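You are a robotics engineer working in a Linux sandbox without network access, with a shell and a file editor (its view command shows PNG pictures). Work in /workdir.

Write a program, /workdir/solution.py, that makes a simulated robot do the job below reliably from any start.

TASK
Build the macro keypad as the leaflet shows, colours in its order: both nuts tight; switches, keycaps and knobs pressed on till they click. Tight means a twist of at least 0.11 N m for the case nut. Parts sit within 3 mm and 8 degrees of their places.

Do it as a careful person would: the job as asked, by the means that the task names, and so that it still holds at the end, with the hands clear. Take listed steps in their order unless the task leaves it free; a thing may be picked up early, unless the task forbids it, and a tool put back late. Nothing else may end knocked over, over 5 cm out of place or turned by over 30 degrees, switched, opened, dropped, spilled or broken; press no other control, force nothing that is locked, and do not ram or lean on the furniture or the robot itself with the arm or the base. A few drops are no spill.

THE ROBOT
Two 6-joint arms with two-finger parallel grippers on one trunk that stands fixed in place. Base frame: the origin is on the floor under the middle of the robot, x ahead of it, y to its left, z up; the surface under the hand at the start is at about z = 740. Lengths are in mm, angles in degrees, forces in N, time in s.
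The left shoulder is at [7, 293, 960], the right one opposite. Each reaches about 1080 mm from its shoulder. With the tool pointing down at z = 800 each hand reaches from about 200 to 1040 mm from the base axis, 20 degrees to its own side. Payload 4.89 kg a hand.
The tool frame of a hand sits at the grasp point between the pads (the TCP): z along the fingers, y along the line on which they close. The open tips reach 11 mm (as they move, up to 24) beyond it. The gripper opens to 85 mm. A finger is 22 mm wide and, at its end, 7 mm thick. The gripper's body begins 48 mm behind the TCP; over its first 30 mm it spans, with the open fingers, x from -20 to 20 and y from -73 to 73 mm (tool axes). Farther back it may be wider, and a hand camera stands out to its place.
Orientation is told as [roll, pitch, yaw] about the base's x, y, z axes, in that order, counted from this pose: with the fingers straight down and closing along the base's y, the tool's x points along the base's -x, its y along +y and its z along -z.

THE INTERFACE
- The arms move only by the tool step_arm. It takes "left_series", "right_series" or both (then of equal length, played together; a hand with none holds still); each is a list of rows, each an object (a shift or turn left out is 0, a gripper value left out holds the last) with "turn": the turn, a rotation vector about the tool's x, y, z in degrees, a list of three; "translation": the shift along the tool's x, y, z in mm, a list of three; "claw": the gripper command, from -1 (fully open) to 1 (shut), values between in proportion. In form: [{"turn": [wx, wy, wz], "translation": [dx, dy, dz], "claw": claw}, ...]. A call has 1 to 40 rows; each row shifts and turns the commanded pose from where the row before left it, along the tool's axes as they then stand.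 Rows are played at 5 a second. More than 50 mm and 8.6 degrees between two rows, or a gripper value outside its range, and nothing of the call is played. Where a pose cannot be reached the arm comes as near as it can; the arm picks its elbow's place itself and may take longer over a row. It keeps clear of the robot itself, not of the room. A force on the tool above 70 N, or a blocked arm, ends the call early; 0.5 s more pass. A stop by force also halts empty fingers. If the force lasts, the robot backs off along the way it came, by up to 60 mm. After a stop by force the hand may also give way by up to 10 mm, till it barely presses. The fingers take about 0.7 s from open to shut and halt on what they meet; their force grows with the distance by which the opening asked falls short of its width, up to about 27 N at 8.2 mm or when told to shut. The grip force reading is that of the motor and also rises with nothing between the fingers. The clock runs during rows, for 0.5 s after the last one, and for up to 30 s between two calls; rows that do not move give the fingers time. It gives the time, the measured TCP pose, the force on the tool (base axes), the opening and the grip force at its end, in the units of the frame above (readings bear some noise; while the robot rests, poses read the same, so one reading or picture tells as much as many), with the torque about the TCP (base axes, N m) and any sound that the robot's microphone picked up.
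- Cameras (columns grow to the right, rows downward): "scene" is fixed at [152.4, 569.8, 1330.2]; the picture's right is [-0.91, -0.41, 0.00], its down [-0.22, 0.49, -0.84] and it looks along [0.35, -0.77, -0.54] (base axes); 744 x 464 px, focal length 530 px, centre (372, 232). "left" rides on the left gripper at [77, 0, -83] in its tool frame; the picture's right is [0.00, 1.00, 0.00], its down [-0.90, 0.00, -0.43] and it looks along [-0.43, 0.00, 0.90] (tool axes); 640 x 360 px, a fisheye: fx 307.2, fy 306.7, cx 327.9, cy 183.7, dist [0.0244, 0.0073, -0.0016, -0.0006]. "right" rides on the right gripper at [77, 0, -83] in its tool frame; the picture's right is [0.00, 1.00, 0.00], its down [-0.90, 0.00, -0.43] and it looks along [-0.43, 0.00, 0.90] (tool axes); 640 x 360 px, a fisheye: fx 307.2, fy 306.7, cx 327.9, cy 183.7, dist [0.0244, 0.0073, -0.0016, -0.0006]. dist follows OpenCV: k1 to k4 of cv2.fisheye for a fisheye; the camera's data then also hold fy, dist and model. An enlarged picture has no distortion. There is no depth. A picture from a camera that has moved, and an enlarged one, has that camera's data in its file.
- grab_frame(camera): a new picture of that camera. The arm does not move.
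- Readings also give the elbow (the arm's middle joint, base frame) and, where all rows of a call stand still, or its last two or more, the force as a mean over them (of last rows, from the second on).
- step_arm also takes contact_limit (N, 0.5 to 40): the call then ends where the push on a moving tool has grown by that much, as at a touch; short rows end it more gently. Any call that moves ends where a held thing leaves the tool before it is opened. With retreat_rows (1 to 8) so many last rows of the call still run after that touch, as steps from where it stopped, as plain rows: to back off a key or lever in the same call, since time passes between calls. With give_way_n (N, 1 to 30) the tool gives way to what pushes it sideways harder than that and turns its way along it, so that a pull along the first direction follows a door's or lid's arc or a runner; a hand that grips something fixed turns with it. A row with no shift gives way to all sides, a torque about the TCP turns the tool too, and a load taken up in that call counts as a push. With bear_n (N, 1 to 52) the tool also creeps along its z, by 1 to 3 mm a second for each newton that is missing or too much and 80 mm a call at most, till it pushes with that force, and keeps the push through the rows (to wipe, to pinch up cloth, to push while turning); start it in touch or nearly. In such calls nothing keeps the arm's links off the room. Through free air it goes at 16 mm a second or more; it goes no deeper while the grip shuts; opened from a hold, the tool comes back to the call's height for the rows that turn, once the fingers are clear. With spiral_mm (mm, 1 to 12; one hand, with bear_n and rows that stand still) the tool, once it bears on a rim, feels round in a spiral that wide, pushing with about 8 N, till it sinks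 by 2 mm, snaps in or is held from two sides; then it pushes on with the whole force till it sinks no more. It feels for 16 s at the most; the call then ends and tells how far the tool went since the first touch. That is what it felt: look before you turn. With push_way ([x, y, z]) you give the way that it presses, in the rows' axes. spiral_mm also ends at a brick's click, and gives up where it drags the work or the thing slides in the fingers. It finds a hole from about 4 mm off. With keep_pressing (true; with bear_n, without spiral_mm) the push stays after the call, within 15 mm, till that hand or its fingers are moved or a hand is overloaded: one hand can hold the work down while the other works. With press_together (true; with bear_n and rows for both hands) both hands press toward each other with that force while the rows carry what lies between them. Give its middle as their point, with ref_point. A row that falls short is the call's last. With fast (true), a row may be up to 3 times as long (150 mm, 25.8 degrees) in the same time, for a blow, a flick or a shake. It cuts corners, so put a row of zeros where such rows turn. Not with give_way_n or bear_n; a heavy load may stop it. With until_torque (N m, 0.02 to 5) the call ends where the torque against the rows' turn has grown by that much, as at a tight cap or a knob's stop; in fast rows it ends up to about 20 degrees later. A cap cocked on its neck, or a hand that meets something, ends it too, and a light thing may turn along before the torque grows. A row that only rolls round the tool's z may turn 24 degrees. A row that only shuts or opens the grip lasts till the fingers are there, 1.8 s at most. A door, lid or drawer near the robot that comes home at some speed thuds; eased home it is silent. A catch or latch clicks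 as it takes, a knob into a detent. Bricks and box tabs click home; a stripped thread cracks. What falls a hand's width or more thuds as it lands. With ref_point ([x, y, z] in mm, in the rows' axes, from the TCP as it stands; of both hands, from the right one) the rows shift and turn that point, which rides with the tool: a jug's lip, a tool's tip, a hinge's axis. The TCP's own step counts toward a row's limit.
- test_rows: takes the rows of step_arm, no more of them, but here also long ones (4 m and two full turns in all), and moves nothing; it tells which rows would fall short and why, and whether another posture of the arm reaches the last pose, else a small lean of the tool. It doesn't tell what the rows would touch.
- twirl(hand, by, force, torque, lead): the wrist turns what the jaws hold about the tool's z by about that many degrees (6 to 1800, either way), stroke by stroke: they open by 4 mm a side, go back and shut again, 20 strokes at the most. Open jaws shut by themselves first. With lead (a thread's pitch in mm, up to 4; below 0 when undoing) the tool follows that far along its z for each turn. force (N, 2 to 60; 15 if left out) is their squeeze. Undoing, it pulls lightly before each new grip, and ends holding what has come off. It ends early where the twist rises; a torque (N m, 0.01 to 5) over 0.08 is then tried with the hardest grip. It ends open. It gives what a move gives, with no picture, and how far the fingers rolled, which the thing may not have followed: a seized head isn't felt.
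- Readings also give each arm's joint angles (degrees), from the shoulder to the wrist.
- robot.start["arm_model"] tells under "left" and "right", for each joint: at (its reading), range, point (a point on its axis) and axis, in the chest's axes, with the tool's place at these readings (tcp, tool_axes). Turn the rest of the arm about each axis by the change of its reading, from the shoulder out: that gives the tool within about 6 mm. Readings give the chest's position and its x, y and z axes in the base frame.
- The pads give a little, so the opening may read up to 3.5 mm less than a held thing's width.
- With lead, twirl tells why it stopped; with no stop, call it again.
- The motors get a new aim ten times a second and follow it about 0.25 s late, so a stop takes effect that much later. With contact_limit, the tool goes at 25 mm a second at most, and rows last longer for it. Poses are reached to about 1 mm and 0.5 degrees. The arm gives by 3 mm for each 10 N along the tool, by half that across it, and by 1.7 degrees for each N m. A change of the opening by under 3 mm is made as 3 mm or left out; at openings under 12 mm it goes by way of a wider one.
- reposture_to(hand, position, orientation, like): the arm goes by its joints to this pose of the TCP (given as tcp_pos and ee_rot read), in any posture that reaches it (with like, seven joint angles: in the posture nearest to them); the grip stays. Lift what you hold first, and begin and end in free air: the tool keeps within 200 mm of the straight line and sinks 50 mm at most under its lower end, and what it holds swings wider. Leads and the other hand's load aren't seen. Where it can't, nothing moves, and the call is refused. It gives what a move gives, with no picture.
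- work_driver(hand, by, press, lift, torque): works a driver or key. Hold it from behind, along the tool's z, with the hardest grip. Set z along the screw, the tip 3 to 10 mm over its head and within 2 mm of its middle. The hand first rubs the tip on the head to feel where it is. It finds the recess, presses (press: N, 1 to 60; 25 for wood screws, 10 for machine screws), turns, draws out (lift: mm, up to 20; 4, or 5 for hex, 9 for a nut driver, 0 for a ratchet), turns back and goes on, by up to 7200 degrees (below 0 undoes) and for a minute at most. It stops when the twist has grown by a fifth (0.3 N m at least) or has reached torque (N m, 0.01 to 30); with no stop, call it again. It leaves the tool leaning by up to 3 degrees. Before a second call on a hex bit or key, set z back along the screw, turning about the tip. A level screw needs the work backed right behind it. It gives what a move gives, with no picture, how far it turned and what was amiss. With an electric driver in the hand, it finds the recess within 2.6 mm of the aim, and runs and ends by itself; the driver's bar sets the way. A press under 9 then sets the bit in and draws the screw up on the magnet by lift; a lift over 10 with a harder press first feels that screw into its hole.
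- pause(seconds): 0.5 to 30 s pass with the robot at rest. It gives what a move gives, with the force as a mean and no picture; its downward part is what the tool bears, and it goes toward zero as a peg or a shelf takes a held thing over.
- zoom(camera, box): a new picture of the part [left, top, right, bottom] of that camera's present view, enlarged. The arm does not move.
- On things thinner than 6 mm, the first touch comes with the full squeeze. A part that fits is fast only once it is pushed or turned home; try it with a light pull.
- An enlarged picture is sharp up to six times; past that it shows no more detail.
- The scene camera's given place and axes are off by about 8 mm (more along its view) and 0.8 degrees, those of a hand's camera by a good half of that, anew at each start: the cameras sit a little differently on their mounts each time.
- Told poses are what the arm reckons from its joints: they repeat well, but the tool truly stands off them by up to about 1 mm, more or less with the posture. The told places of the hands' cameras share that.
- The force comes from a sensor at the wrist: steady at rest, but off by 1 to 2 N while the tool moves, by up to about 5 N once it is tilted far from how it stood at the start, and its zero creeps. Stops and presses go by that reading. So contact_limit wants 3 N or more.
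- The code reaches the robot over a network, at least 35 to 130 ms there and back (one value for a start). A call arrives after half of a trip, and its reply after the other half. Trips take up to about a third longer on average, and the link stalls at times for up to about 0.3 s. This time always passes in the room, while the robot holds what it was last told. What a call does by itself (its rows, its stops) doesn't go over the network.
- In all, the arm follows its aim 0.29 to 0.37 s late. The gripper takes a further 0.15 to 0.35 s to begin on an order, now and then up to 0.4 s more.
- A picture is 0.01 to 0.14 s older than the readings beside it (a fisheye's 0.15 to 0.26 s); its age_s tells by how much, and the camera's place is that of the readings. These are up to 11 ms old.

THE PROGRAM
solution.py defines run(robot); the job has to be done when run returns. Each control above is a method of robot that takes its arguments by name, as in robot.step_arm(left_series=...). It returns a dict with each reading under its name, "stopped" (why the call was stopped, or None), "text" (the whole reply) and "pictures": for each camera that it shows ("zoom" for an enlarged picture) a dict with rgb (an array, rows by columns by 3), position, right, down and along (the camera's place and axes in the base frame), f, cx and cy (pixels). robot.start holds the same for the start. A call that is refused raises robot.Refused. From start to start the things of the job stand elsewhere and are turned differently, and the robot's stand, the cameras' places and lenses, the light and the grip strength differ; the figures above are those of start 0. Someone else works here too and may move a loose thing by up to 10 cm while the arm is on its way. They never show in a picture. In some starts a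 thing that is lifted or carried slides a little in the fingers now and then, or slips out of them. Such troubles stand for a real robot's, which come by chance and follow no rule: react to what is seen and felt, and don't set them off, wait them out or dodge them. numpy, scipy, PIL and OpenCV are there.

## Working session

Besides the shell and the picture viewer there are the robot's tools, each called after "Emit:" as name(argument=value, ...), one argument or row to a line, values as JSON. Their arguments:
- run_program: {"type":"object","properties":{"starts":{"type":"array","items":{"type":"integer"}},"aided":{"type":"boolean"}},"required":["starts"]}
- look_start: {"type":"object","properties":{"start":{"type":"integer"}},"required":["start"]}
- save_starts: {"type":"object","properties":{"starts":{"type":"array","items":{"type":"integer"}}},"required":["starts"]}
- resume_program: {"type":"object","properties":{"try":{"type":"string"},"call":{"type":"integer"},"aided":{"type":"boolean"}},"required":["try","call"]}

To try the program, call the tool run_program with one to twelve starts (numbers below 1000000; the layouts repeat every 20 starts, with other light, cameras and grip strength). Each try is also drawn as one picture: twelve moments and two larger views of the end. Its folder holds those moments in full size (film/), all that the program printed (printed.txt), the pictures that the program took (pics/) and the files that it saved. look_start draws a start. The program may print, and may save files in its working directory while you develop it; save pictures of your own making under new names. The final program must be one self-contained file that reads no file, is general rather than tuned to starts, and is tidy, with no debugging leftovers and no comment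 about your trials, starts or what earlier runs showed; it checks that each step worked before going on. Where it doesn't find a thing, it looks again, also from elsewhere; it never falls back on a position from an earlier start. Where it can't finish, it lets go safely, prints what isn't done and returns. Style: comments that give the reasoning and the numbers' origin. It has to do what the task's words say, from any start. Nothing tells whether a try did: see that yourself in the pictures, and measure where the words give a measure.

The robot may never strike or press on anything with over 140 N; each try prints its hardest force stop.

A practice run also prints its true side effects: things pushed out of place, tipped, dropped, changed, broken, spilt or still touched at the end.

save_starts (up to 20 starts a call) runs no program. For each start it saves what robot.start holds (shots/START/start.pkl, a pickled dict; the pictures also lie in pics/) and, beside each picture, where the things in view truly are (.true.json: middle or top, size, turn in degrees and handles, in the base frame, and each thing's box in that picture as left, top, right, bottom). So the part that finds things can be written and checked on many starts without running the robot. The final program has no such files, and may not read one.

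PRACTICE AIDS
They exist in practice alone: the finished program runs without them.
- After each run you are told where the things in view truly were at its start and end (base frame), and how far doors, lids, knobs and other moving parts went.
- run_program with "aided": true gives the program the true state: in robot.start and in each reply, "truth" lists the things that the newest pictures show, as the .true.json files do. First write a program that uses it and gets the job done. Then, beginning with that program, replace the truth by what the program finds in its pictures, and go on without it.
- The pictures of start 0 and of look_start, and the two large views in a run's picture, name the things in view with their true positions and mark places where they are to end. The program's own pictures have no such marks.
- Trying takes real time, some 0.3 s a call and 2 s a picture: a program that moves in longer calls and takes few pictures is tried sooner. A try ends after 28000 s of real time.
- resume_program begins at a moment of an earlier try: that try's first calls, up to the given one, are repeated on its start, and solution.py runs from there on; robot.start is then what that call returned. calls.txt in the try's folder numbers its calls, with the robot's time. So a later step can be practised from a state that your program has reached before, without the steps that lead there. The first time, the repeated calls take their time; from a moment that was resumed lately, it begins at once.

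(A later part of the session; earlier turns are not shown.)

```bash
cd /workdir; ls; ls src dev; wc -l src/*.py; cat dev/head.py; cat src/10_geometry.py
```

```text
data
dev
pics
runs
shots
solution.py
src
start0
dev:
base.py
base2.py
cal0.py
cal1.py
core.py
dims.py
exp.py
fcal.py
fcal2.py
geo.py
head.py
lib.py
mk.sh
models.py
mont.py
sv.py
tsurvey.py
vis.py

src:
10_geometry.py
20_vision.py
30_things.py
35_finding.py
40_hand.py
50_bench.py
  166 src/10_geometry.py
  185 src/20_vision.py
   87 src/30_things.py
  138 src/35_finding.py
  253 src/40_hand.py
  117 src/50_bench.py
  946 total
import functools
import itertools

import cv2
import numpy as np
from scipy.optimize import least_squares, linear_sum_assignment
from scipy.spatial import ConvexHull
from scipy.spatial.transform import Rotation
# ---------------------------------------------------------------------------------------------
# Geometry. Lengths in mm, angles in degrees.
# ---------------------------------------------------------------------------------------------

X, Y, Z = np.eye(3)
DOWN = np.diag([-1.0, 1.0, -1.0])  # the tool's axes at roll = pitch = yaw = 0


def unit(v):
    return v / (np.linalg.norm(v, axis=-1, keepdims=True) + 1e-12)


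def turn(vector):
    """Rotation matrix of a rotation vector in degrees."""
    return Rotation.from_rotvec(vector, degrees=True).as_matrix()


def turn_vector(matrix):
    return Rotation.from_matrix(matrix).as_rotvec(degrees=True)


def angle(a, b):
    return float(np.degrees(np.arctan2(np.linalg.norm(np.cross(a, b)), a @ b)))


def turn_onto(a, b):
    """The shortest rotation that takes direction a to direction b."""
    return turn(unit(np.cross(a, b)) * angle(a, b))


def wrap(degrees, period=360):
    return (degrees + period / 2) % period - period / 2


class Pose:
    """A frame: its origin p, and its axes as the columns of R."""

    def __init__(self, p=(0, 0, 0), R=np.eye(3)):
        self.p, self.R = np.array(p, float), np.array(R, float)

    def __call__(self, points):
        return np.asarray(points, float) @ self.R.T + self.p

    def __mul__(self, other):
        return Pose(self(other.p), self.R @ other.R)

    def inverse(self):
        return Pose(-self.R.T @ self.p, self.R.T)

    def shifted(self, by):
        return Pose(self.p + by, self.R)

    def turned(self, rotation, about):
        return Pose(about + rotation @ (self.p - about), rotation @ self.R)

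    @property
    def tilt(self):
        return angle(self.R[:, 2], Z)

    @property
    def yaw(self):
        return float(np.degrees(np.arctan2(self.R[1, 0] - self.R[0, 1], self.R[0, 0] + self.R[1, 1])))


def rectangle(a, b, z, radius=0.05, at=(0, 0), corner_points=4):
    """Level outline with half sizes a and b and rounded corners."""
    quarter = np.repeat(np.arange(4), corner_points)
    t = np.radians(90 * quarter + np.tile(np.linspace(0, 90, corner_points), 4))
    x = (a - radius) * np.array([1, -1, -1, 1])[quarter] + radius * np.cos(t)
    y = (b - radius) * np.array([1, 1, -1, -1])[quarter] + radius * np.sin(t)
    return np.c_[at[0] + x, at[1] + y, np.full(len(t), z)]


def circle(radius, z, at=(0, 0)):
    t = np.radians(np.arange(0, 360, 15))
    return np.c_[at[0] + radius * np.cos(t), at[1] + radius * np.sin(t), np.full(len(t), z)]


def block(a, b, bottom, top, bevel, radius=None, at=(0, 0)):
    radius = radius or bevel
    inner = max(radius - bevel, 0.05)
    return [rectangle(a - bevel, b - bevel, bottom, inner, at), rectangle(a, b, bottom + bevel, radius, at),
            rectangle(a, b, top - bevel, radius, at), rectangle(a - bevel, b - bevel, top, inner, at)]


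def rod(radius, bottom, top, at=(0, 0), bevel=0.0):
    return [circle(radius, bottom, at), circle(radius, top - bevel, at), circle(radius - bevel, top, at)]


def along(loop, step):
    """Evenly spaced points on a closed line, and the line's direction at each."""
    legs = np.roll(loop, -1, 0) - loop
    lengths = np.linalg.norm(legs, axis=1)
    ends = np.r_[0, np.cumsum(lengths)]
    count = max(8, int(ends[-1] / step))
    at = (np.arange(count) + 0.5) * ends[-1] / count
    k = np.searchsorted(ends, at) - 1
    return loop[k] + legs[k] * ((at - ends[k]) / lengths[k])[:, None], unit(legs[k])


class Shape:
    """A thing's form: convex solids, and marks (closed lines such as the rims of holes).

    The solids give the outlines. They also block fingers and sight, unless `walls` are given
    for that, as for a hollow thing.
    """

    def __init__(self, solids, marks=(), step=1.0, walls=None):
        self.step = step  # spacing of the points that are compared with a picture
        self.marks = list(marks)
        self.mark_points = [along(loop, step) for loop in marks]
        self.solids = [np.vstack(solid) for solid in solids]
        self.walls = [np.vstack(wall) for wall in walls or solids]
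        self.faces = [np.unique(ConvexHull(wall).equations.round(3), axis=0) for wall in self.walls]
        self.points = np.vstack(self.solids)
        self.middle = (self.points.min(0) + self.points.max(0)) / 2
        self.radius = np.linalg.norm(self.points - self.middle, axis=1).max()

    def cloud(self):
        """Points all over the surface: 3 mm apart on a small wall, 7 mm on a large one."""
        points = []
        for wall in self.walls:
            spacing = 3 if np.ptp(wall, axis=0).max() < 45 else 7
            lines = np.vstack([np.linspace(a, b, 2 + int(np.linalg.norm(b - a) / spacing))
                               for face in wall[ConvexHull(wall).simplices] for a, b in zip(face, np.roll(face, 1, 0))])
            lines = np.vstack([wall, lines])
            points.append(lines[np.unique(np.round(lines / spacing), axis=0, return_index=True)[1]])
        return np.vstack(points)

    def distance(self, points):
        """From points in the shape's frame to its surface (a lower bound); negative inside."""
        return np.min([(points @ f[:, :3].T + f[:, 3]).max(1) for f in self.faces], axis=0)

    def hides(self, points, eye, grow=-0.15):
        """Which points can't be seen from the eye. Shrunk a little, it doesn't hide its own skin."""
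        rays = unit(eye - points)
        hidden = np.zeros(len(points), bool)
        for wall, f in zip(self.walls, self.faces):
            middle = wall.mean(0)
            near = (np.linalg.norm(np.cross(middle - points, rays), axis=1)
                    < np.linalg.norm(wall - middle, axis=1).max() + 2) & ~hidden
            height = points[near] @ f[:, :3].T + f[:, 3] - grow
            slope = rays[near] @ f[:, :3].T
            cross = -height / np.where(np.abs(slope) < 1e-9, 1e-9, slope)
            enter = np.maximum(np.where(slope < 0, cross, 0).max(1), 0)
            hidden[near] = np.where(slope >= 0, cross, 1e9).min(1) - enter > 0.4
        return hidden

    def edges(self, pose, view):
        """Points on the outlines and marks that the shape turns to the view, and their directions."""
        lines = list(self.mark_points)
        for solid in self.solids:
            outline = cv2.convexHull(view.project(pose(solid)).astype(np.float32), returnPoints=False)
            lines.append(along(solid[outline[:, 0]], self.step))
        points, directions = (np.vstack(column) for column in zip(*lines))
        seen = ~self.hides(points, pose.inverse()(view.camera.p))
        return pose(points[seen]), directions[seen] @ pose.R.T

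    def resting(self, R, middle, floor):
        """The pose with these axes, its middle over the given point and its foot on the floor."""
        p = np.r_[middle[:2], 0] - R @ self.middle
        p[2] = floor - (self.points @ R[2]).min()
        return Pose(p, R)
```

```bash
cd /workdir; cat src/20_vision.py src/30_things.py
```

```text
# ---------------------------------------------------------------------------------------------
# Vision. A thing is found by laying its known edges over the edges in the pictures: `scan`
# tries all places and turns coarsely, `refine` then fits the pose to a fraction of a pixel.
# ---------------------------------------------------------------------------------------------

def sample(image, uv):
    return cv2.remap(image, uv[..., 0].astype(np.float32), uv[..., 1].astype(np.float32),
                     cv2.INTER_LINEAR, borderMode=cv2.BORDER_REPLICATE)


class View:
    """A pinhole picture with its camera's pose, and the (shape, pose) pairs that block its sight."""

    def __init__(self, rgb, f, centre, camera, blockers=()):
        self.rgb, self.f, self.centre, self.camera = rgb, f, np.array(centre, float), camera
        self.blockers = list(blockers)
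        self.tones = {}

    def project(self, points):
        q = (points - self.camera.p) @ self.camera.R
        return self.centre + self.f * q[..., :2] / np.maximum(q[..., 2:], 1)

    def ground(self, uv, z):
        """Where the rays through these pixels reach height z."""
        rays = np.insert((np.asarray(uv, float) - self.centre) / self.f, 2, 1, axis=-1) @ self.camera.R.T
        return self.camera.p + rays * (z - self.camera.p[2]) / rays[..., 2:]

    def scale(self, point):
        """Pixels per mm at a point."""
        return self.f / max(1.0, (point - self.camera.p) @ self.camera.R[:, 2])

    def shows(self, points):
        uv = self.project(points)
        seen = ((uv > 3) & (uv < np.array(self.rgb.shape[1::-1]) - 4)).all(1)
        for shape, pose in self.blockers:
            inverse = pose.inverse()
            seen[seen] = ~shape.hides(inverse(points[seen]), inverse(self.camera.p), 0.4)
        return seen

    def tone(self, blur):
        """The root of the colours, which evens out the contrast of dark and bright edges."""
        blur = round(max(blur, 1.0) * 2) / 2
        if blur not in self.tones:
            self.tones[blur] = cv2.GaussianBlur(np.sqrt(self.rgb.astype(np.float32) + 4), (0, 0), blur)
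        return self.tones[blur]

    def cover(self, shape, pose, grow=0.0):
        """The pixels that a shape covers, grown (or shrunk) by so many mm."""
        mask = np.zeros(self.rgb.shape[:2], np.uint8)
        for solid in shape.solids:
            uv = np.clip(self.project(pose(solid)), -1e4, 1e4)
            cv2.fillConvexPoly(mask, cv2.convexHull(np.round(uv).astype(np.int32)), 1)
        size = 2 * min(40, round(abs(grow) * self.scale(pose(shape.middle)))) + 1
        return (cv2.dilate if grow > 0 else cv2.erode)(mask, np.ones((size, size), np.uint8)) > 0

    def normals(self, points, directions):
        uv = self.project(points)
        tangent = unit(self.project(points + 0.1 * directions) - uv)
        return uv, np.c_[tangent[:, 1], -tangent[:, 0]]


class Overhead(View):
    """Views redrawn as one picture with x to the right and y up, px pixels per mm at height z.

    A single view keeps its camera's place, so that upright sides still show as they did.
    `grain` holds each pixel's edge as strength * (cos, sin) of twice its direction.
    """

    def __init__(self, views, middle, half, z, px):
        width, height = np.round(2 * px * np.broadcast_to(half, 2)).astype(int)
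        eye = views[0].camera.p if len(views) == 1 else np.r_[middle[:2], 2e4]
        centre = np.array([width, height]) / 2 + px * (eye[:2] - middle[:2]) * [1, -1]
        super().__init__(None, px * (eye[2] - z), centre, Pose(eye, np.diag([1, -1, -1])))
        self.z, self.px = z, px
        points = self.ground(np.stack(np.meshgrid(np.arange(width), np.arange(height)), -1), z)
        total, weights = np.zeros((height, width, 5)), np.zeros((height, width))
        for view in views:
            uv = view.project(points)
            clear = np.pad(np.ones(np.array(view.rgb.shape[:2]) - 8, np.uint8), 4)
            for shape, pose in view.blockers:
                clear[view.cover(shape, pose, 1.5)] = 0
            tone = sample(view.tone(0.6 * view.scale(np.r_[middle[:2], z]) / px), uv)
            dy, dx = np.gradient(tone, axis=(0, 1))
            grain = np.stack([(dx * dx - dy * dy).sum(2), (2 * dx * dy).sum(2)], -1)
            grain /= np.linalg.norm(grain, axis=2, keepdims=True) + 0.03  # well above the noise
            weight = sample(clear, uv) * unit(view.camera.p - points)[..., 2] ** 30  # the steepest look wins
            total += weight[..., None] * np.concatenate([tone ** 2 - 4, grain], -1)
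            weights += weight
        total = (total / (weights[..., None] + 1e-30)).astype(np.float32)
        self.rgb, self.grain, self.clear = total[..., :3], total[..., 3:], weights > 0

    def match(self, shape, pose, reach, paint=None):
        """How well the shape fits at each shift up to `reach` mm (one figure, or x and y).

        `paint` is a picture of how well each pixel's colour suits the shape, from 0 to 1.
        """
        uv, normal = self.normals(*shape.edges(pose, self))
        corner = np.floor(uv.min(0)).astype(int) - 4
        size = np.ceil(uv.max(0)).astype(int) + 5 - corner
        column, row = (np.round(uv).astype(int) - corner).T
        layers = self.grain if paint is None else np.dstack([self.grain, np.float32(paint)])
        pattern = np.zeros((size[1], size[0], layers.shape[2]), np.float32)
        np.add.at(pattern, (row, column, 0), (normal[:, 0] ** 2 - normal[:, 1] ** 2) / len(uv))
        np.add.at(pattern, (row, column, 1), 2 * normal[:, 0] * normal[:, 1] / len(uv))
        if paint is not None:  # the colour should be inside the outline, and not around it
            inside = cv2.fillConvexPoly(np.zeros(pattern.shape[:2]), cv2.convexHull(np.c_[column, row]), 1)
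            around = cv2.dilate(inside, np.ones((7, 7))) - inside
            pattern[..., 2] = 0.5 * (inside / inside.sum() - around / around.sum())
        margin = np.round(np.broadcast_to(reach, 2) * self.px).astype(int)
        window = cv2.warpAffine(layers, np.c_[np.eye(2), margin - corner], tuple(int(n) for n in size + 2 * margin))
        return cv2.matchTemplate(window, pattern, cv2.TM_CCORR)


def scan(shape, poses, tops, reach, paint=None):
    """Slides each of the poses over overhead pictures; gives (score, pose), the best first."""
    results = []
    for pose in poses:
        scores = np.mean([top.match(shape, pose, reach, paint) for top in tops], axis=0)
        _, score, _, where = cv2.minMaxLoc(scores)
        shift = (where - np.array(scores.shape[::-1]) // 2) * [1, -1] / tops[0].px
        results.append((score, pose.shifted(np.r_[shift, 0])))
    return sorted(results, key=lambda result: -result[0])


def peak_of(curves, index):
    """A parabola through each curve at its index: the top's offset, the height, and if it is a top."""
    a, b, c = (curves[np.arange(len(index)), index + k] for k in (-1, 0, 1))
    return np.clip((a - c) / (2 * (a - 2 * b + c) - 1e-9), -0.5, 0.5), b, (b >= a) & (b >= c)


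def nearest_edges(view, points, directions, reach):
    """For each model point: how far off (mm) the picture's edge is, which way, and its strength."""
    uv, normal = view.normals(points, directions)
    px = view.scale(points.mean(0))
    span = max(2.0, reach * px)
    step = max(0.5, span / 12)
    k = np.arange(-span - step, span + 1.5 * step, step)
    profile = sample(view.tone(max(0.1 * px, span / 8)), uv[:, None] + normal[:, None] * k[:, None])
    slope = np.linalg.norm(profile[:, 2:] - profile[:, :-2], axis=2) / (2 * step)
    peak = (slope[:, 1:-1] >= slope[:, :-2]) & (slope[:, 1:-1] > slope[:, 2:])
    merit = peak * np.sqrt(slope[:, 1:-1]) * np.exp(-(k[2:-2] / span) ** 2)
    best = np.argmax(merit, 1) + 1
    offset, height, _ = peak_of(slope, best)
    return (k[best + 1] + step * offset) / px, normal, height * px * (merit.max(1) > 0)


# How far a first guess may be off: x, y, z (mm) and turns about them (degrees).
FLAT = (10, 10, 0, 0, 0, 20)
FREE = (10, 10, 10, 20, 20, 20)


def refine(shape, pose, views, freedom=FLAT, reaches=(2, 1.2, 0.7, 0.5), axes=np.eye(3)):
    """Fits a pose to the views. Gives it with the share of the shape's edges that were met."""
    prior = np.diag(1 / (np.r_[freedom[:3], np.radians(freedom[3:])] + 1e-5) ** 2)
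    moved, quality = np.zeros(6), 0.0
    for reach in reaches:
        middle, rows = pose(shape.middle), []
        for view in views:
            points, directions = shape.edges(pose, view)
            seen = view.shows(points)
            if seen.sum() < 8:
                continue
            points = points[seen]
            offset, normal, strength = nearest_edges(view, points, directions[seen], reach)
            q = (points - view.camera.p) @ view.camera.R
            pull = np.c_[normal, -(normal * q[:, :2]).sum(1) / q[:, 2]] @ view.camera.R.T
            pull *= view.f / q[:, 2:] / view.scale(points.mean(0))
            slack = np.full(len(points), max(0.25, 0.8 / view.scale(points.mean(0))))
            rows.append(np.c_[pull @ axes, np.cross(points - middle, pull) @ axes,
                              offset, strength / (strength + 0.5), slack])
        if not rows:
            return pose, 0.0
        rows = np.vstack(rows)
        J, offset, trust, slack = rows[:, :6], rows[:, 6], rows[:, 7], rows[:, 8]
        step = np.zeros(6)
        for _ in range(5):
            # Neighbouring points err alike, so together they count as no more than 20.
            weight = trust / (1 + ((offset - J @ step) / (reach / 3)) ** 2) / slack ** 2 * min(1, 20 / len(rows))
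            step = np.linalg.solve(J.T @ (weight[:, None] * J) + prior, J.T @ (weight * offset) - prior @ moved)
        moved += step
        pose = pose.turned(turn(np.degrees(axes @ step[3:])), middle).shifted(axes @ step[:3])
        quality = float(np.mean(trust * np.exp(-0.5 * ((offset - J @ step) / slack) ** 2)))
    return pose, quality


# ---------------------------------------------------------------------------------------------
# The things of the job. Sizes were measured in enlarged pictures. Each frame has its origin
# under the middle of the thing, z up and y along its length, as it stands in the keypad.
# ---------------------------------------------------------------------------------------------

TABLE_Z = 740.2
MAT_Z = 748.2

# Places in the case's frame. The studs stand off the middle line, so board and plate are keyed.
STUDS = [(8, 108), (8, -108)]
SHAFTS = [(0, -46), (0, -77)]
KEYS = [(0, 80 - 19.05 * k) for k in range(6)]  # the usual key pitch, from the end without knobs
POCKETS = {"weight": (0, 45), "battery": (0, -45)}
POCKET_Z, BOARD_Z, PLATE_Z, PLATE_TOP, STUD_TOP = 5.2, 15.4, 17.0, 25.0, 33.2

# Hues after white balance. The leaflet shows the caps in this order, from the end without knobs.
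CAP_HUES = {"red": 3, "orange": 26, "yellow": 51, "green": 129, "blue": 221, "white": None}


class Kind(Shape):
    """A shape with what else is known of such things.

    period: the turn about z after which it is the same again (0 if it is round).
    tilts: the tilts at which it can lie still on a flat floor.
    """

    def __init__(self, name, solids, marks=(), step=1.0, walls=None, period=360, tilts=(0,), hue=None):
        super().__init__(solids, marks, step, walls)
        self.name, self.period, self.tilts, self.hue = name, period, tilts, hue


STUD_RODS = [[circle(3, BOARD_Z, at), circle(3, 25, at), circle(2.1, STUD_TOP, at)] for at in STUDS]
CASE = Kind("case", [block(31.3, 129.3, 0, 20.3, 1.8, 5)] + STUD_RODS,
            [rectangle(22.6, 120.6, 20.3), rectangle(15.5, 28.5, BOARD_Z, at=POCKETS["weight"]),
             rectangle(16.5, 23.5, BOARD_Z, at=POCKETS["battery"])], step=2, hue=222,
            walls=[block(31.3, 129.3, 0, BOARD_Z, 1.8, 5)] + STUD_RODS
            + [block(4.35, 129.3, 0, 20.3, 1.8, at=(x, 0)) for x in (-26.95, 26.95)]
            + [block(31.3, 4.35, 0, 20.3, 1.8, at=(0, y)) for y in (-124.95, 124.95)])
BOARD = Kind("board", [block(22, 120, 0, 1.6, 0.1, 1.5)]
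             + [rod(r, 1.6, top, at, 0.6) for at in SHAFTS for r, top in ((6, 8.6), (3, 20.6))],
             [circle(3.3, 1.6, at) for at in STUDS] + [rectangle(7, 7, 1.6, at=at) for at in KEYS],
             step=1.5, hue=136)
PLATE = Kind("plate", [block(22, 120, 0, 8, 0.5, 1.5)],
             [circle(3.3, 8, at) for at in STUDS] + [circle(7.1, 8, at) for at in SHAFTS]
             + [rectangle(7.05, 7.05, 8, at=at) for at in KEYS], step=1.5)
WEIGHT = Kind("weight", [block(15, 28, 0, 10, 0.6)], step=1.5, period=180, hue=44)
BATTERY = Kind("battery", [block(16, 23, 0, 10, 0.8)], step=1.5, hue=165)
NUT = Kind("nut", [rod(6.8, 0, 6), [circle(8.5, 5.8), circle(8.9, 6.5), circle(8.9, 15.2), circle(8.2, 16)]],
           [circle(3.35, 16), circle(3.35, 0)], period=0, tilts=(0, 90, 180))
SWITCH = Kind("switch", [[rectangle(5.9, 5.9, 0)] + [rectangle(6.9, 6.9, z, 1, corner_points=2) for z in (1, 8)],
                         block(7.8, 7.8, 8, 9, 0.2, 0.8), block(7, 7, 8.4, 14, 0.6, 1.4), rod(2, 14, 18)],
              [rectangle(3.5, 3.5, 14)], step=0.8, period=90, tilts=(0, 80, 100, 140))
CAP = Kind("cap", [[rectangle(9, 9, 0, 1.4), rectangle(9, 9, 6, 1.6), rectangle(7, 7, 12, 1.7)]],
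           [rectangle(2.9, 2.9, 0)], period=90, tilts=(0, 90, 108, 180))
KNOB = Kind("knob", [[circle(9.7, 0), circle(9.85, 14.2), circle(7.5, 16.4), circle(4.5, 18.2), circle(1, 19)]],
            period=0, tilts=(0, 90))
MAT = Kind("mat", [block(144, 329, 0, 8, 0.5, 8)], step=6, period=180)
# The leaflet leans back by 30 degrees from its foot, which lies on the frame's y axis.
LEAFLET = Kind("leaflet", [[rectangle(150, 210, 0, at=(150, 0)), rectangle(2, 210, 260, at=(152, 0))]], step=4)
SMALL = (NUT, SWITCH, CAP, KNOB)


class Thing:
    def __init__(self, kind, pose, colour=None):
        self.kind, self.pose, self.colour = kind, pose, colour
        self.placed = False  # whether it is part of the keypad

    @property
    def middle(self):
        return self.pose(self.kind.middle)

    def __str__(self):
        return f"{self.colour} cap" if self.colour else self.kind.name


def combined(things):
    """One shape, in the frame of the first thing, for things that are put together."""
    frame = things[0].pose.inverse()
    solids, marks, walls = ([(frame * thing.pose)(points) for thing in things for points in getattr(thing.kind, part)]
                            for part in ("solids", "marks", "walls"))
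    return Kind("keypad", [[solid] for solid in solids], marks, 1.5, [[wall] for wall in walls], hue=CASE.hue)


class Trouble(Exception):
    """A step didn't work; the text says what was seen or felt."""
```

```bash
cd /workdir; cat src/35_finding.py src/40_hand.py
```

```text
# ---------------------------------------------------------------------------------------------
# Finding and telling apart the things in pictures.
# ---------------------------------------------------------------------------------------------

def hsv(rgb):
    """Hue in degrees, saturation from 0 to 1 and brightness of each pixel."""
    pixels = cv2.cvtColor(np.float32(rgb).reshape(1, -1, 3), cv2.COLOR_RGB2HSV)
    return np.moveaxis(pixels.reshape(np.shape(rgb)), -1, 0)


def coloured(rgb, least):
    """Pixels with at least that saturation, but for shadows, which the warm light turns brown."""
    hue, saturation, value = hsv(rgb)
    brown = (np.abs(wrap(hue - 28)) < 25) & (saturation < 0.55) & (saturation * value < 40)
    return (saturation > least) & ~brown


def paint_of(kind, rgb):
    """How well each pixel's colour suits a kind, from 0 to 1."""
    if kind.hue is None:
        return None
    hue, _, value = hsv(rgb)
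    match = np.exp(-(wrap(hue - kind.hue) / 22) ** 2) * coloured(rgb, 0.14)
    return np.maximum(match, value > 225) if kind is WEIGHT else match  # polished brass may glare white


def pixels_of(kind, pose, views, around=False):
    """The colours in which the views show a thing, or the ground around it."""
    colours = [np.zeros((1, 3))]
    for view in views:
        mask = view.cover(kind, pose, 7) & ~view.cover(kind, pose, 2) if around else view.cover(kind, pose, -1)
        for shape, place in view.blockers if mask.any() else ():
            mask &= ~view.cover(shape, place)
        colours.append(view.rgb[mask])
    return np.vstack(colours)


def find_large(kind, views, middle, floor, reach, yaws=None, freedom=FLAT):
    """The best fit of a large, roughly level thing within reach of a point, and its quality."""
    long = kind.radius > 100
    z = floor + (0 if kind is LEAFLET else kind.solids[0][:, 2].max())
    top = Overhead(views, middle, np.add(reach, min(kind.radius, 130)), z, 0.4 if long else 0.7)
    ends = (0, 180) if yaws is None and long else (0,)
    if yaws is None:
        yaws = np.arange(0, 180, 2.5 if long else 6)  # steps of about 3 mm at the thing's ends
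    poses = [Pose([*middle[:2], floor], turn(Z * yaw)) for yaw in yaws]
    rough = scan(kind, poses, [top], reach, paint_of(kind, top.rgb))[0][1]
    # Seen from straight above a thing has no sides, so the true views have the last word.
    views = [view for view in views if view.shows(kind.edges(rough, view)[0]).mean() > 0.15]
    tops = [Overhead([view], rough.p, kind.radius + 15, z, 0.7) for view in views]
    fits = [(rough, 0.0)]
    for end in ends if views else ():
        poses = [rough * Pose(R=turn(Z * (end + step * 120 / kind.radius))) for step in (-1, 0, 1)]
        fits.append(refine(kind, scan(kind, poses, tops, 12)[0][1], views, freedom, (3, 2, 1.5, 1)))
    return max(fits, key=lambda fit: fit[1])


def small_spots(top):
    """Where edges close round something of about 18 mm across, the clearest first."""
    y, x = np.mgrid[-16:17, -16:17] / top.px
    r = np.hypot(x, y) + 1e-9
    ring = np.exp(-((r - 9) / 3.5) ** 2)
    ring /= ring.sum() * r ** 2
    score = (cv2.filter2D(top.grain[..., 0], -1, ring * (x * x - y * y))
             + cv2.filter2D(top.grain[..., 1], -1, ring * 2 * x * y))
    # A whole outline scores 0.4 to 0.9; one corner of something larger about 0.3.
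    rows, columns = np.nonzero((score > 0.33) & (score == cv2.dilate(score, np.ones((25, 25)))) & top.clear)
    order = np.argsort(-score[rows, columns])
    return top.ground(np.c_[columns, rows][order], top.z)


def likely_kinds(top, spot):
    """The small kinds that the colours at a spot allow, each with a bonus for its score."""
    rows, columns = np.indices(top.clear.shape)
    u, v = top.project(spot)
    distance = np.where(top.clear, np.hypot(columns - u, rows - v) / top.px, 99)
    inner, outer = distance < 6.5, (distance > 14) & (distance < 22)
    if inner.sum() < 20 or outer.sum() < 20:
        return {}
    hue, saturation, value = hsv(top.rgb)
    around = np.median(value[outer])
    vivid = (saturation > 0.3) & (value > 0.3 * around)
    darkest, middle, brightest = np.percentile(value[inner], [5, 50, 95])
    red = (vivid & (np.abs(wrap(hue)) < 14))[distance < 10].mean()
    if 0.008 < red < 0.4:  # the red stem is a small part of a switch
        return {SWITCH: 0.2}
    if middle < 0.4 * around:
        return {KNOB: 0, SWITCH: -0.2}
    even = 0.5 * (darkest / brightest - 0.55)  # a cap is of one shade; a nut has a bore and gleams
    if vivid[inner].mean() < 0.6:
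        dull = 0.3 * (middle < 1.03 * np.percentile(value[outer], 80))  # the white cap outshines the mat
        return {CAP: even - dull, NUT: -even, SWITCH: -0.2 - even}
    return {CAP: even, NUT: -even} if 20 < np.median(hue[inner]) < 65 else {CAP: 0.1}


def cap_colour(pose, views):
    hue, saturation, _ = hsv(np.median(pixels_of(CAP, pose, views), axis=0))
    if saturation < 0.25:
        return "white"
    return min((name for name in CAP_HUES if name != "white"), key=lambda name: abs(wrap(hue - CAP_HUES[name])))


def lying_poses(kind, spot, floor):
    """For each way in which a small part can lie flat: its poses, ten degrees of turn apart."""
    for tilt in kind.tilts:
        period = kind.period if tilt in (0, 180) else 360
        yield [kind.resting(turn(Z * yaw) @ turn(Y * tilt), spot, floor) for yaw in range(0, period or 1, 10)]


def leaning_poses(kind, spot, floor):
    """For each of a few slants: the poses of a small part that leans on something."""
    for tilt in (22, 45, 65, 135, 158):
        yield [kind.resting(turn(Z * way) @ turn(Y * tilt) @ turn(Z * spin), spot, floor)
               for way in range(0, 360, 30) for spin in range(0, kind.period or 1, 22)]


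def fit_small(kind, views, spot, floors, closely=False):
    """How a small part lies at a spot, and a score (over 1 if it is there).

    Only close views from two sides can show that it leans.
    """
    tops = [Overhead([view], spot, 30, spot[2], 2.0 if closely else 1.5) for view in views]
    reaches = (1.5, 1, 0.7, 0.5) if closely else (1.5, 1)
    fits = []
    for floor in floors:
        for poses in lying_poses(kind, spot, floor):
            score, pose = scan(kind, poses, tops, 7)[0]
            pose, quality = refine(kind, pose, views, FLAT, reaches)
            fits.append((pose, score + quality - 0.06 * (pose.tilt > 1)))  # most parts stand upright
    if closely:
        rough = [scan(kind, poses, tops, 6)[0] for poses in leaning_poses(kind, spot, min(floors))]
        starts = [pose for _, pose in sorted(rough, key=lambda result: -result[0])[:3]]
        for start in starts + [max(fits, key=lambda fit: fit[1])[0]]:
            pose, quality = refine(kind, start, views, FREE, (3, 2) + reaches)
            fits.append((pose, scan(kind, [pose], tops, 0)[0][0] + quality - 0.15))  # more freedom always fits better
    return max(fits, key=lambda fit: fit[1])


# ---------------------------------------------------------------------------------------------
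# A hand: its form, its reach, its moves and its camera. The gripper's sizes were measured in
# pictures of it; the arm's come from robot.start["arm_model"].
# ---------------------------------------------------------------------------------------------

FULL_WIDTH = 85.2
CAMERA_TILT = 25.5
MOUNT = Pose([76.8, 0, -83.1], turn(Y * -CAMERA_TILT) @ turn(Z * 90))  # the camera in the tool frame, as told
ARM_BASE = np.array([60, 420, 0])  # the left arm's, from the chest
ARM_OFFSET, ARM_LENGTH, WRIST_LINK, TOOL_LENGTH, WRIST_RADIUS = 134, 817, 100, 242, 55


def tip_depth(width):
    """How far the tips reach beyond the TCP: they swing on links of 57.5 mm."""
    return np.sqrt(57.49 ** 2 - (width / 2 - 5.7) ** 2) - 33


def box(x, y, z):
    return np.array(list(itertools.product(x, y, z)), float)


@functools.lru_cache(None)
def gripper(width):
    """The gripper's shape in the tool frame, at an opening in whole mm."""
    tip, solids = tip_depth(width), []
    for side in (1, -1):
        def y(*beyond):
            return side * (width / 2 + np.array(beyond))
        pad = box((-11, 11), y(0, 6.5), (tip, tip - 37))
        holder = [box((-7.5, 7.5), y(6.5, 11), [tip - 6.5]), box((-7.5, 7.5), y(6.5, 13), (tip - 12, tip - 40))]
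        links = [box((-14, 14), y(0, 13), [tip - 37]), box((-14, 14), y(0, 30), (tip - 47, tip - 55)),
                 box((-20, 20), (side * 10, side * 73), (-62, -72))]
        solids += [[pad], holder, links]
    body = [box((-20, 20), (-37, 37), [-60]), circle(37.5, -100), circle(40, -190)]
    plug = box((-54, -30), (-18, 18), (-85, -122))
    camera = [box([x], (-15, 15), [z]) for x, z in ((89, -85), (99, -106), (63, -94), (73, -120))]
    return Shape(solids + [body, [plug], camera])


def finger_edges(width):
    """Points on the pads' and the palm's outline as the hand's camera sees it.

    Gives them with the outline's direction and with the direction away from the black gripper.
    """
    tip, lines = tip_depth(width), []
    for s in (1, -1):
        y = s * (width / 2 + 0.02)
        lines += [((11, y + s * 1.5, tip - 3.17), (11, y + s * 5.5, tip - 3.17), Z, 5),
                  ((11, y + s * 6.48, tip - 4), (11, y + s * 6.48, tip - 7), s * Y, 3),
                  ((6, y, tip + 0.35), (-6, y, tip + 0.35), -s * Y, 6),
                  ((-11, y, tip - 6), (-11, y, tip - 34), -s * Y, 14),
                  ((-11, y + s * 0.8, tip - 37), (-11, y + s * 2.2, tip - 37), -Z, 3),
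                  ((9.66, s * 9, -47.81), (9.66, s * (14.5 if width > 60 else 11.5), -47.81), Z, 6),
                  ((9.66, s * 2, -49.4), (9.66, s * 6.5, -48.19), Z, 6)]
        if width > 60:
            lines.append(((9.66, s * 15.49, -48.4), (9.66, s * 15.49, -49.8), s * Y, 3))
    rows = [(point, unit(np.subtract(b, a)), out) for a, b, out, count in lines for point in np.linspace(a, b, count)]
    return [np.array(column) for column in zip(*rows)]


def fit_mount(views, widths):
    """Where the camera truly sits, from pictures of the fingers, and the share of edges met."""
    def mount(x):
        return MOUNT * Pose(x[:3], turn(x[3:]))

    def seen(view, x):
        return View(None, view.f, view.centre, mount(x))

    def outward(view, x, points, directions, out):
        uv, normal = seen(view, x).normals(points, directions)
        return uv, normal * np.sign(((seen(view, x).project(points + 0.1 * out) - uv) * normal).sum(1))[:, None]

    models = [finger_edges(width) for width in widths]
    greys = [view.rgb.mean(2).astype(np.float32) for view in views]
    # First every shift of up to 13 mm, for the most steps from dark to bright across the outline.
    shifts, score = box(*[np.arange(-13, 14.0)] * 3), 0
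    for view, grey, model in zip(views, greys, models):
        normal = outward(view, np.zeros(6), *model)[1]
        uv = seen(view, np.zeros(6)).project(model[0] - (shifts @ MOUNT.R.T)[:, None])
        image = cv2.GaussianBlur(np.log(grey + 10), (0, 0), 2)
        score = score + np.clip(sample(image, uv + 3 * normal) - sample(image, uv - 3 * normal), -0.5, 0.5).sum(1)
    x = np.r_[shifts[np.argmax(score)], 0, 0, 0]
    for span in (7, 4, 2.5):
        found = []
        for view, grey, model in zip(views, greys, models):
            uv, normal = outward(view, x, *model)
            k = np.arange(-span - 1, span + 1.01, 0.5)
            profile = sample(cv2.GaussianBlur(grey, (0, 0), 1), uv[:, None] + normal[:, None] * k[:, None])
            rise = profile[:, 2:] - profile[:, :-2]
            best = np.clip(np.argmax(rise, 1), 1, rise.shape[1] - 2)
            offset, height, peaked = peak_of(rise, best)
            found.append((uv + normal * (k[best + 1] + 0.5 * offset)[:, None], normal, peaked & (height > 3)))

        def errors(x):
            return np.concatenate([((seen(view, x).project(model[0]) - uv) * normal).sum(1) * good
                                   for view, model, (uv, normal, good) in zip(views, models, found)] + [0.3 * x[3:]])
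        x = least_squares(errors, x, loss="cauchy", f_scale=span / 8).x
    met = (np.abs(errors(x)[:-3]) < 0.7) & np.concatenate([good for _, _, good in found])
    # The fingers' sizes fix the fit only up to a constant; this one makes views from all sides agree.
    return mount(x + [0, -0.15, -0.7, -0.12, 0, 0]), met.mean()


class Hand:
    def __init__(self, robot, side):
        self.robot, self.side, self.sign = robot, side, 1 if side == "left" else -1
        self.base = robot.start["chest position"] + ARM_BASE * [1, self.sign, 1]
        self.mount, self.white = MOUNT, np.ones(3)
        self.thing = self.hold = None  # what it holds, and that thing's pose in the tool frame
        self.read(robot.start)
        self.aim = self.pose  # the commanded pose, from which the next row goes on

    def read(self, reply):
        self.reply = reply
        turned = Rotation.from_euler("xyz", reply[self.side + "_ee_rot"], degrees=True).as_matrix()
        self.pose = Pose(reply[self.side + "_tcp_pos"], turned @ DOWN)
        self.width = reply[self.side + "_width"]
        self.force = np.array(reply[self.side + "_force"])

    # Reach

    def arm_axes(self, p, z):
        """The wrist's centre, the arm's sideways axis and the axis of the wrist's middle joint."""
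        wrist = p - TOOL_LENGTH * z
        out = wrist - self.base
        heading = np.arctan2(out[1], out[0]) + self.sign * np.arcsin(min(1, ARM_OFFSET / np.hypot(*out[:2])))
        across = np.array([-np.sin(heading), np.cos(heading), 0])
        return wrist, across, unit(np.cross(z, across))

    def unrolled(self, p, z):
        """The tool's axes with the last joint at zero."""
        x = -self.arm_axes(p, z)[2]
        return np.c_[x, np.cross(z, x), z]

    def roll(self, pose):
        return Pose(R=self.unrolled(pose.p, pose.R[:, 2]).T @ pose.R).yaw

    def wrist_points(self, pose):
        wrist, across, middle = self.arm_axes(pose.p, pose.R[:, 2])
        inner = wrist - WRIST_LINK * middle
        return np.array([wrist, inner, inner + self.sign * ARM_OFFSET * across])

    def reaches(self, pose):
        """With some way left to the stretched arm, the straight wrist and the roll's end at 175."""
        across = self.arm_axes(pose.p, pose.R[:, 2])[1]
        stretch = np.linalg.norm(self.wrist_points(pose)[2] - self.base)
        return 200 < stretch < ARM_LENGTH - 10 and abs(pose.R[:, 2] @ across) < 0.93 and abs(self.roll(pose)) < 168

    # Moves

    def way(self, start, goal, step=45):
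        """Poses along a straight line, one for each row. The roll never goes round its far end."""
        tilt = turn_vector(turn_onto(start.R[:, 2], goal.R[:, 2]))
        first, last = self.roll(start), self.roll(goal)
        count = max(1, int(np.ceil(np.linalg.norm(goal.p - start.p) / step)))
        while True:
            poses = []
            for t in np.arange(1, count + 1) / count:
                p, z = start.p + t * (goal.p - start.p), turn(t * tilt) @ start.R[:, 2]
                poses.append(Pose(p, self.unrolled(p, z) @ turn(Z * (first + t * (last - first)))))
            largest = max(np.linalg.norm(turn_vector(a.R.T @ b.R)) for a, b in zip([start] + poses, poses))
            if largest < 8.3:
                return poses
            count = max(count + 1, int(count * largest / 8.3))

    def rows(self, poses, width=None):
        rows = []
        for pose in poses:
            step = self.aim.inverse() * pose
            rows.append({"translation": step.p.tolist(), "turn": turn_vector(step.R).tolist()})
            self.aim = pose
        if width is not None:  # the opening is nearly linear in the command; these points are measured
            rows[0]["claw"] = float(np.interp(width, (0, 17.2, 30.4, 42.4, 64.3, FULL_WIDTH),
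                                              (1, 0.6, 0.3, 0, -0.5, -1)))
        return rows

    def settle(self, reply):
        """Takes in a reply, and keeps the aim true to where the arm says that it is."""
        self.read(reply)
        off, turned = self.pose.p - self.aim.p, turn_vector(self.pose.R @ self.aim.R.T)
        if np.linalg.norm(off) > 2.5 or np.linalg.norm(turned) > 1:
            self.aim = self.pose
        elif np.linalg.norm(self.force) < 3:  # the arm scatters by 0.3 mm, so only a share is taken over
            self.aim = Pose(self.aim.p + 0.4 * off, turn(0.4 * turned) @ self.aim.R)

    def play(self, rows, **options):
        reply = self.robot.step_arm(**{self.side + "_series": rows}, **options)
        if reply["stopped"] or "bear_n" in options:  # the aim ends as far along the tool as it got
            self.read(reply)
            self.aim = self.aim.shifted(self.aim.R[:, 2] * (self.aim.inverse()(self.pose.p))[2])
        self.settle(reply)
        if self.thing and self.width < self.grip_width - 4:
            lost, self.thing = self.thing, None
            raise Trouble(f"the {lost} left the fingers")
        return reply

    def follow(self, poses, width=None):
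        """Goes through free air; the last row stands still, so that the arm catches up."""
        poses = poses + poses[-1:]
        for first in range(0, len(poses), 40):
            reply = self.play(self.rows(poses[first:first + 40], width))
            if reply["stopped"]:
                raise Trouble(f"the {self.side} arm was stopped: {reply['stopped']}")

    def move(self, goal, width=None, step=45):
        self.follow(self.way(self.aim, goal, step), width)

    def feel_to(self, goal, limit=5):
        """Goes slowly and stops at a touch. Gives the way that is left."""
        self.play(self.rows(self.way(self.aim, goal, 10) + [goal]), contact_limit=limit)
        return float(np.linalg.norm(self.pose.p - goal.p))

    def set_width(self, width):
        self.play(self.rows([self.aim], width))

    def let_go(self, gap):
        self.thing = None
        self.set_width(min(FULL_WIDTH, self.width + 2 * gap))

    def heard_click(self):
        return any(sound in self.reply["text"].partition("heard")[2] for sound in ("snap", "click"))

    # Camera

    def zoom(self, left, top, right, bottom):
        picture = self.robot.zoom(camera=self.side, box=[float(n) for n in (left, top, right, bottom)])
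        picture = picture["pictures"]["zoom"]
        blockers = [(gripper(round(self.width)), self.pose)]
        if self.thing:
            blockers.append((self.thing.kind, self.pose * self.hold))
        # The tool's reading is steadier than the camera's told place. Pixel centres lie at halves.
        return View(np.float32(picture["rgb"] / self.white), picture["f"],
                    (picture["cx"] - 0.5, picture["cy"] - 0.5), self.pose * self.mount, blockers)

    def look(self, point, size):
        """An enlarged picture about `size` mm wide around a point."""
        ray = (self.pose * self.mount).inverse()(point)
        off_axis = np.radians(angle(ray, Z))
        uv = np.array([327.9, 183.7]) + 307 * off_axis * (1 + 0.0244 * off_axis ** 2) * unit(ray[:2])
        half = min(220, 307 * np.arctan(size / 2 / np.linalg.norm(ray)))
        u, v = np.clip(uv, (half, 5), (640 - half, 355))  # a flat box gives a square, even past the frame
        return self.zoom(u - half, v - 4, u + half, v + 4)

    def calibrate(self):
        """Finds the camera's true place from the fingers; they need a bright ground behind them."""
        views, widths = [], []
        for width in (FULL_WIDTH, 42.4):
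            self.set_width(width)
            views.append(self.zoom(158, 270, 498, 310))
            widths.append(self.width)
        self.mount, met = fit_mount(views, widths)
        return met
```

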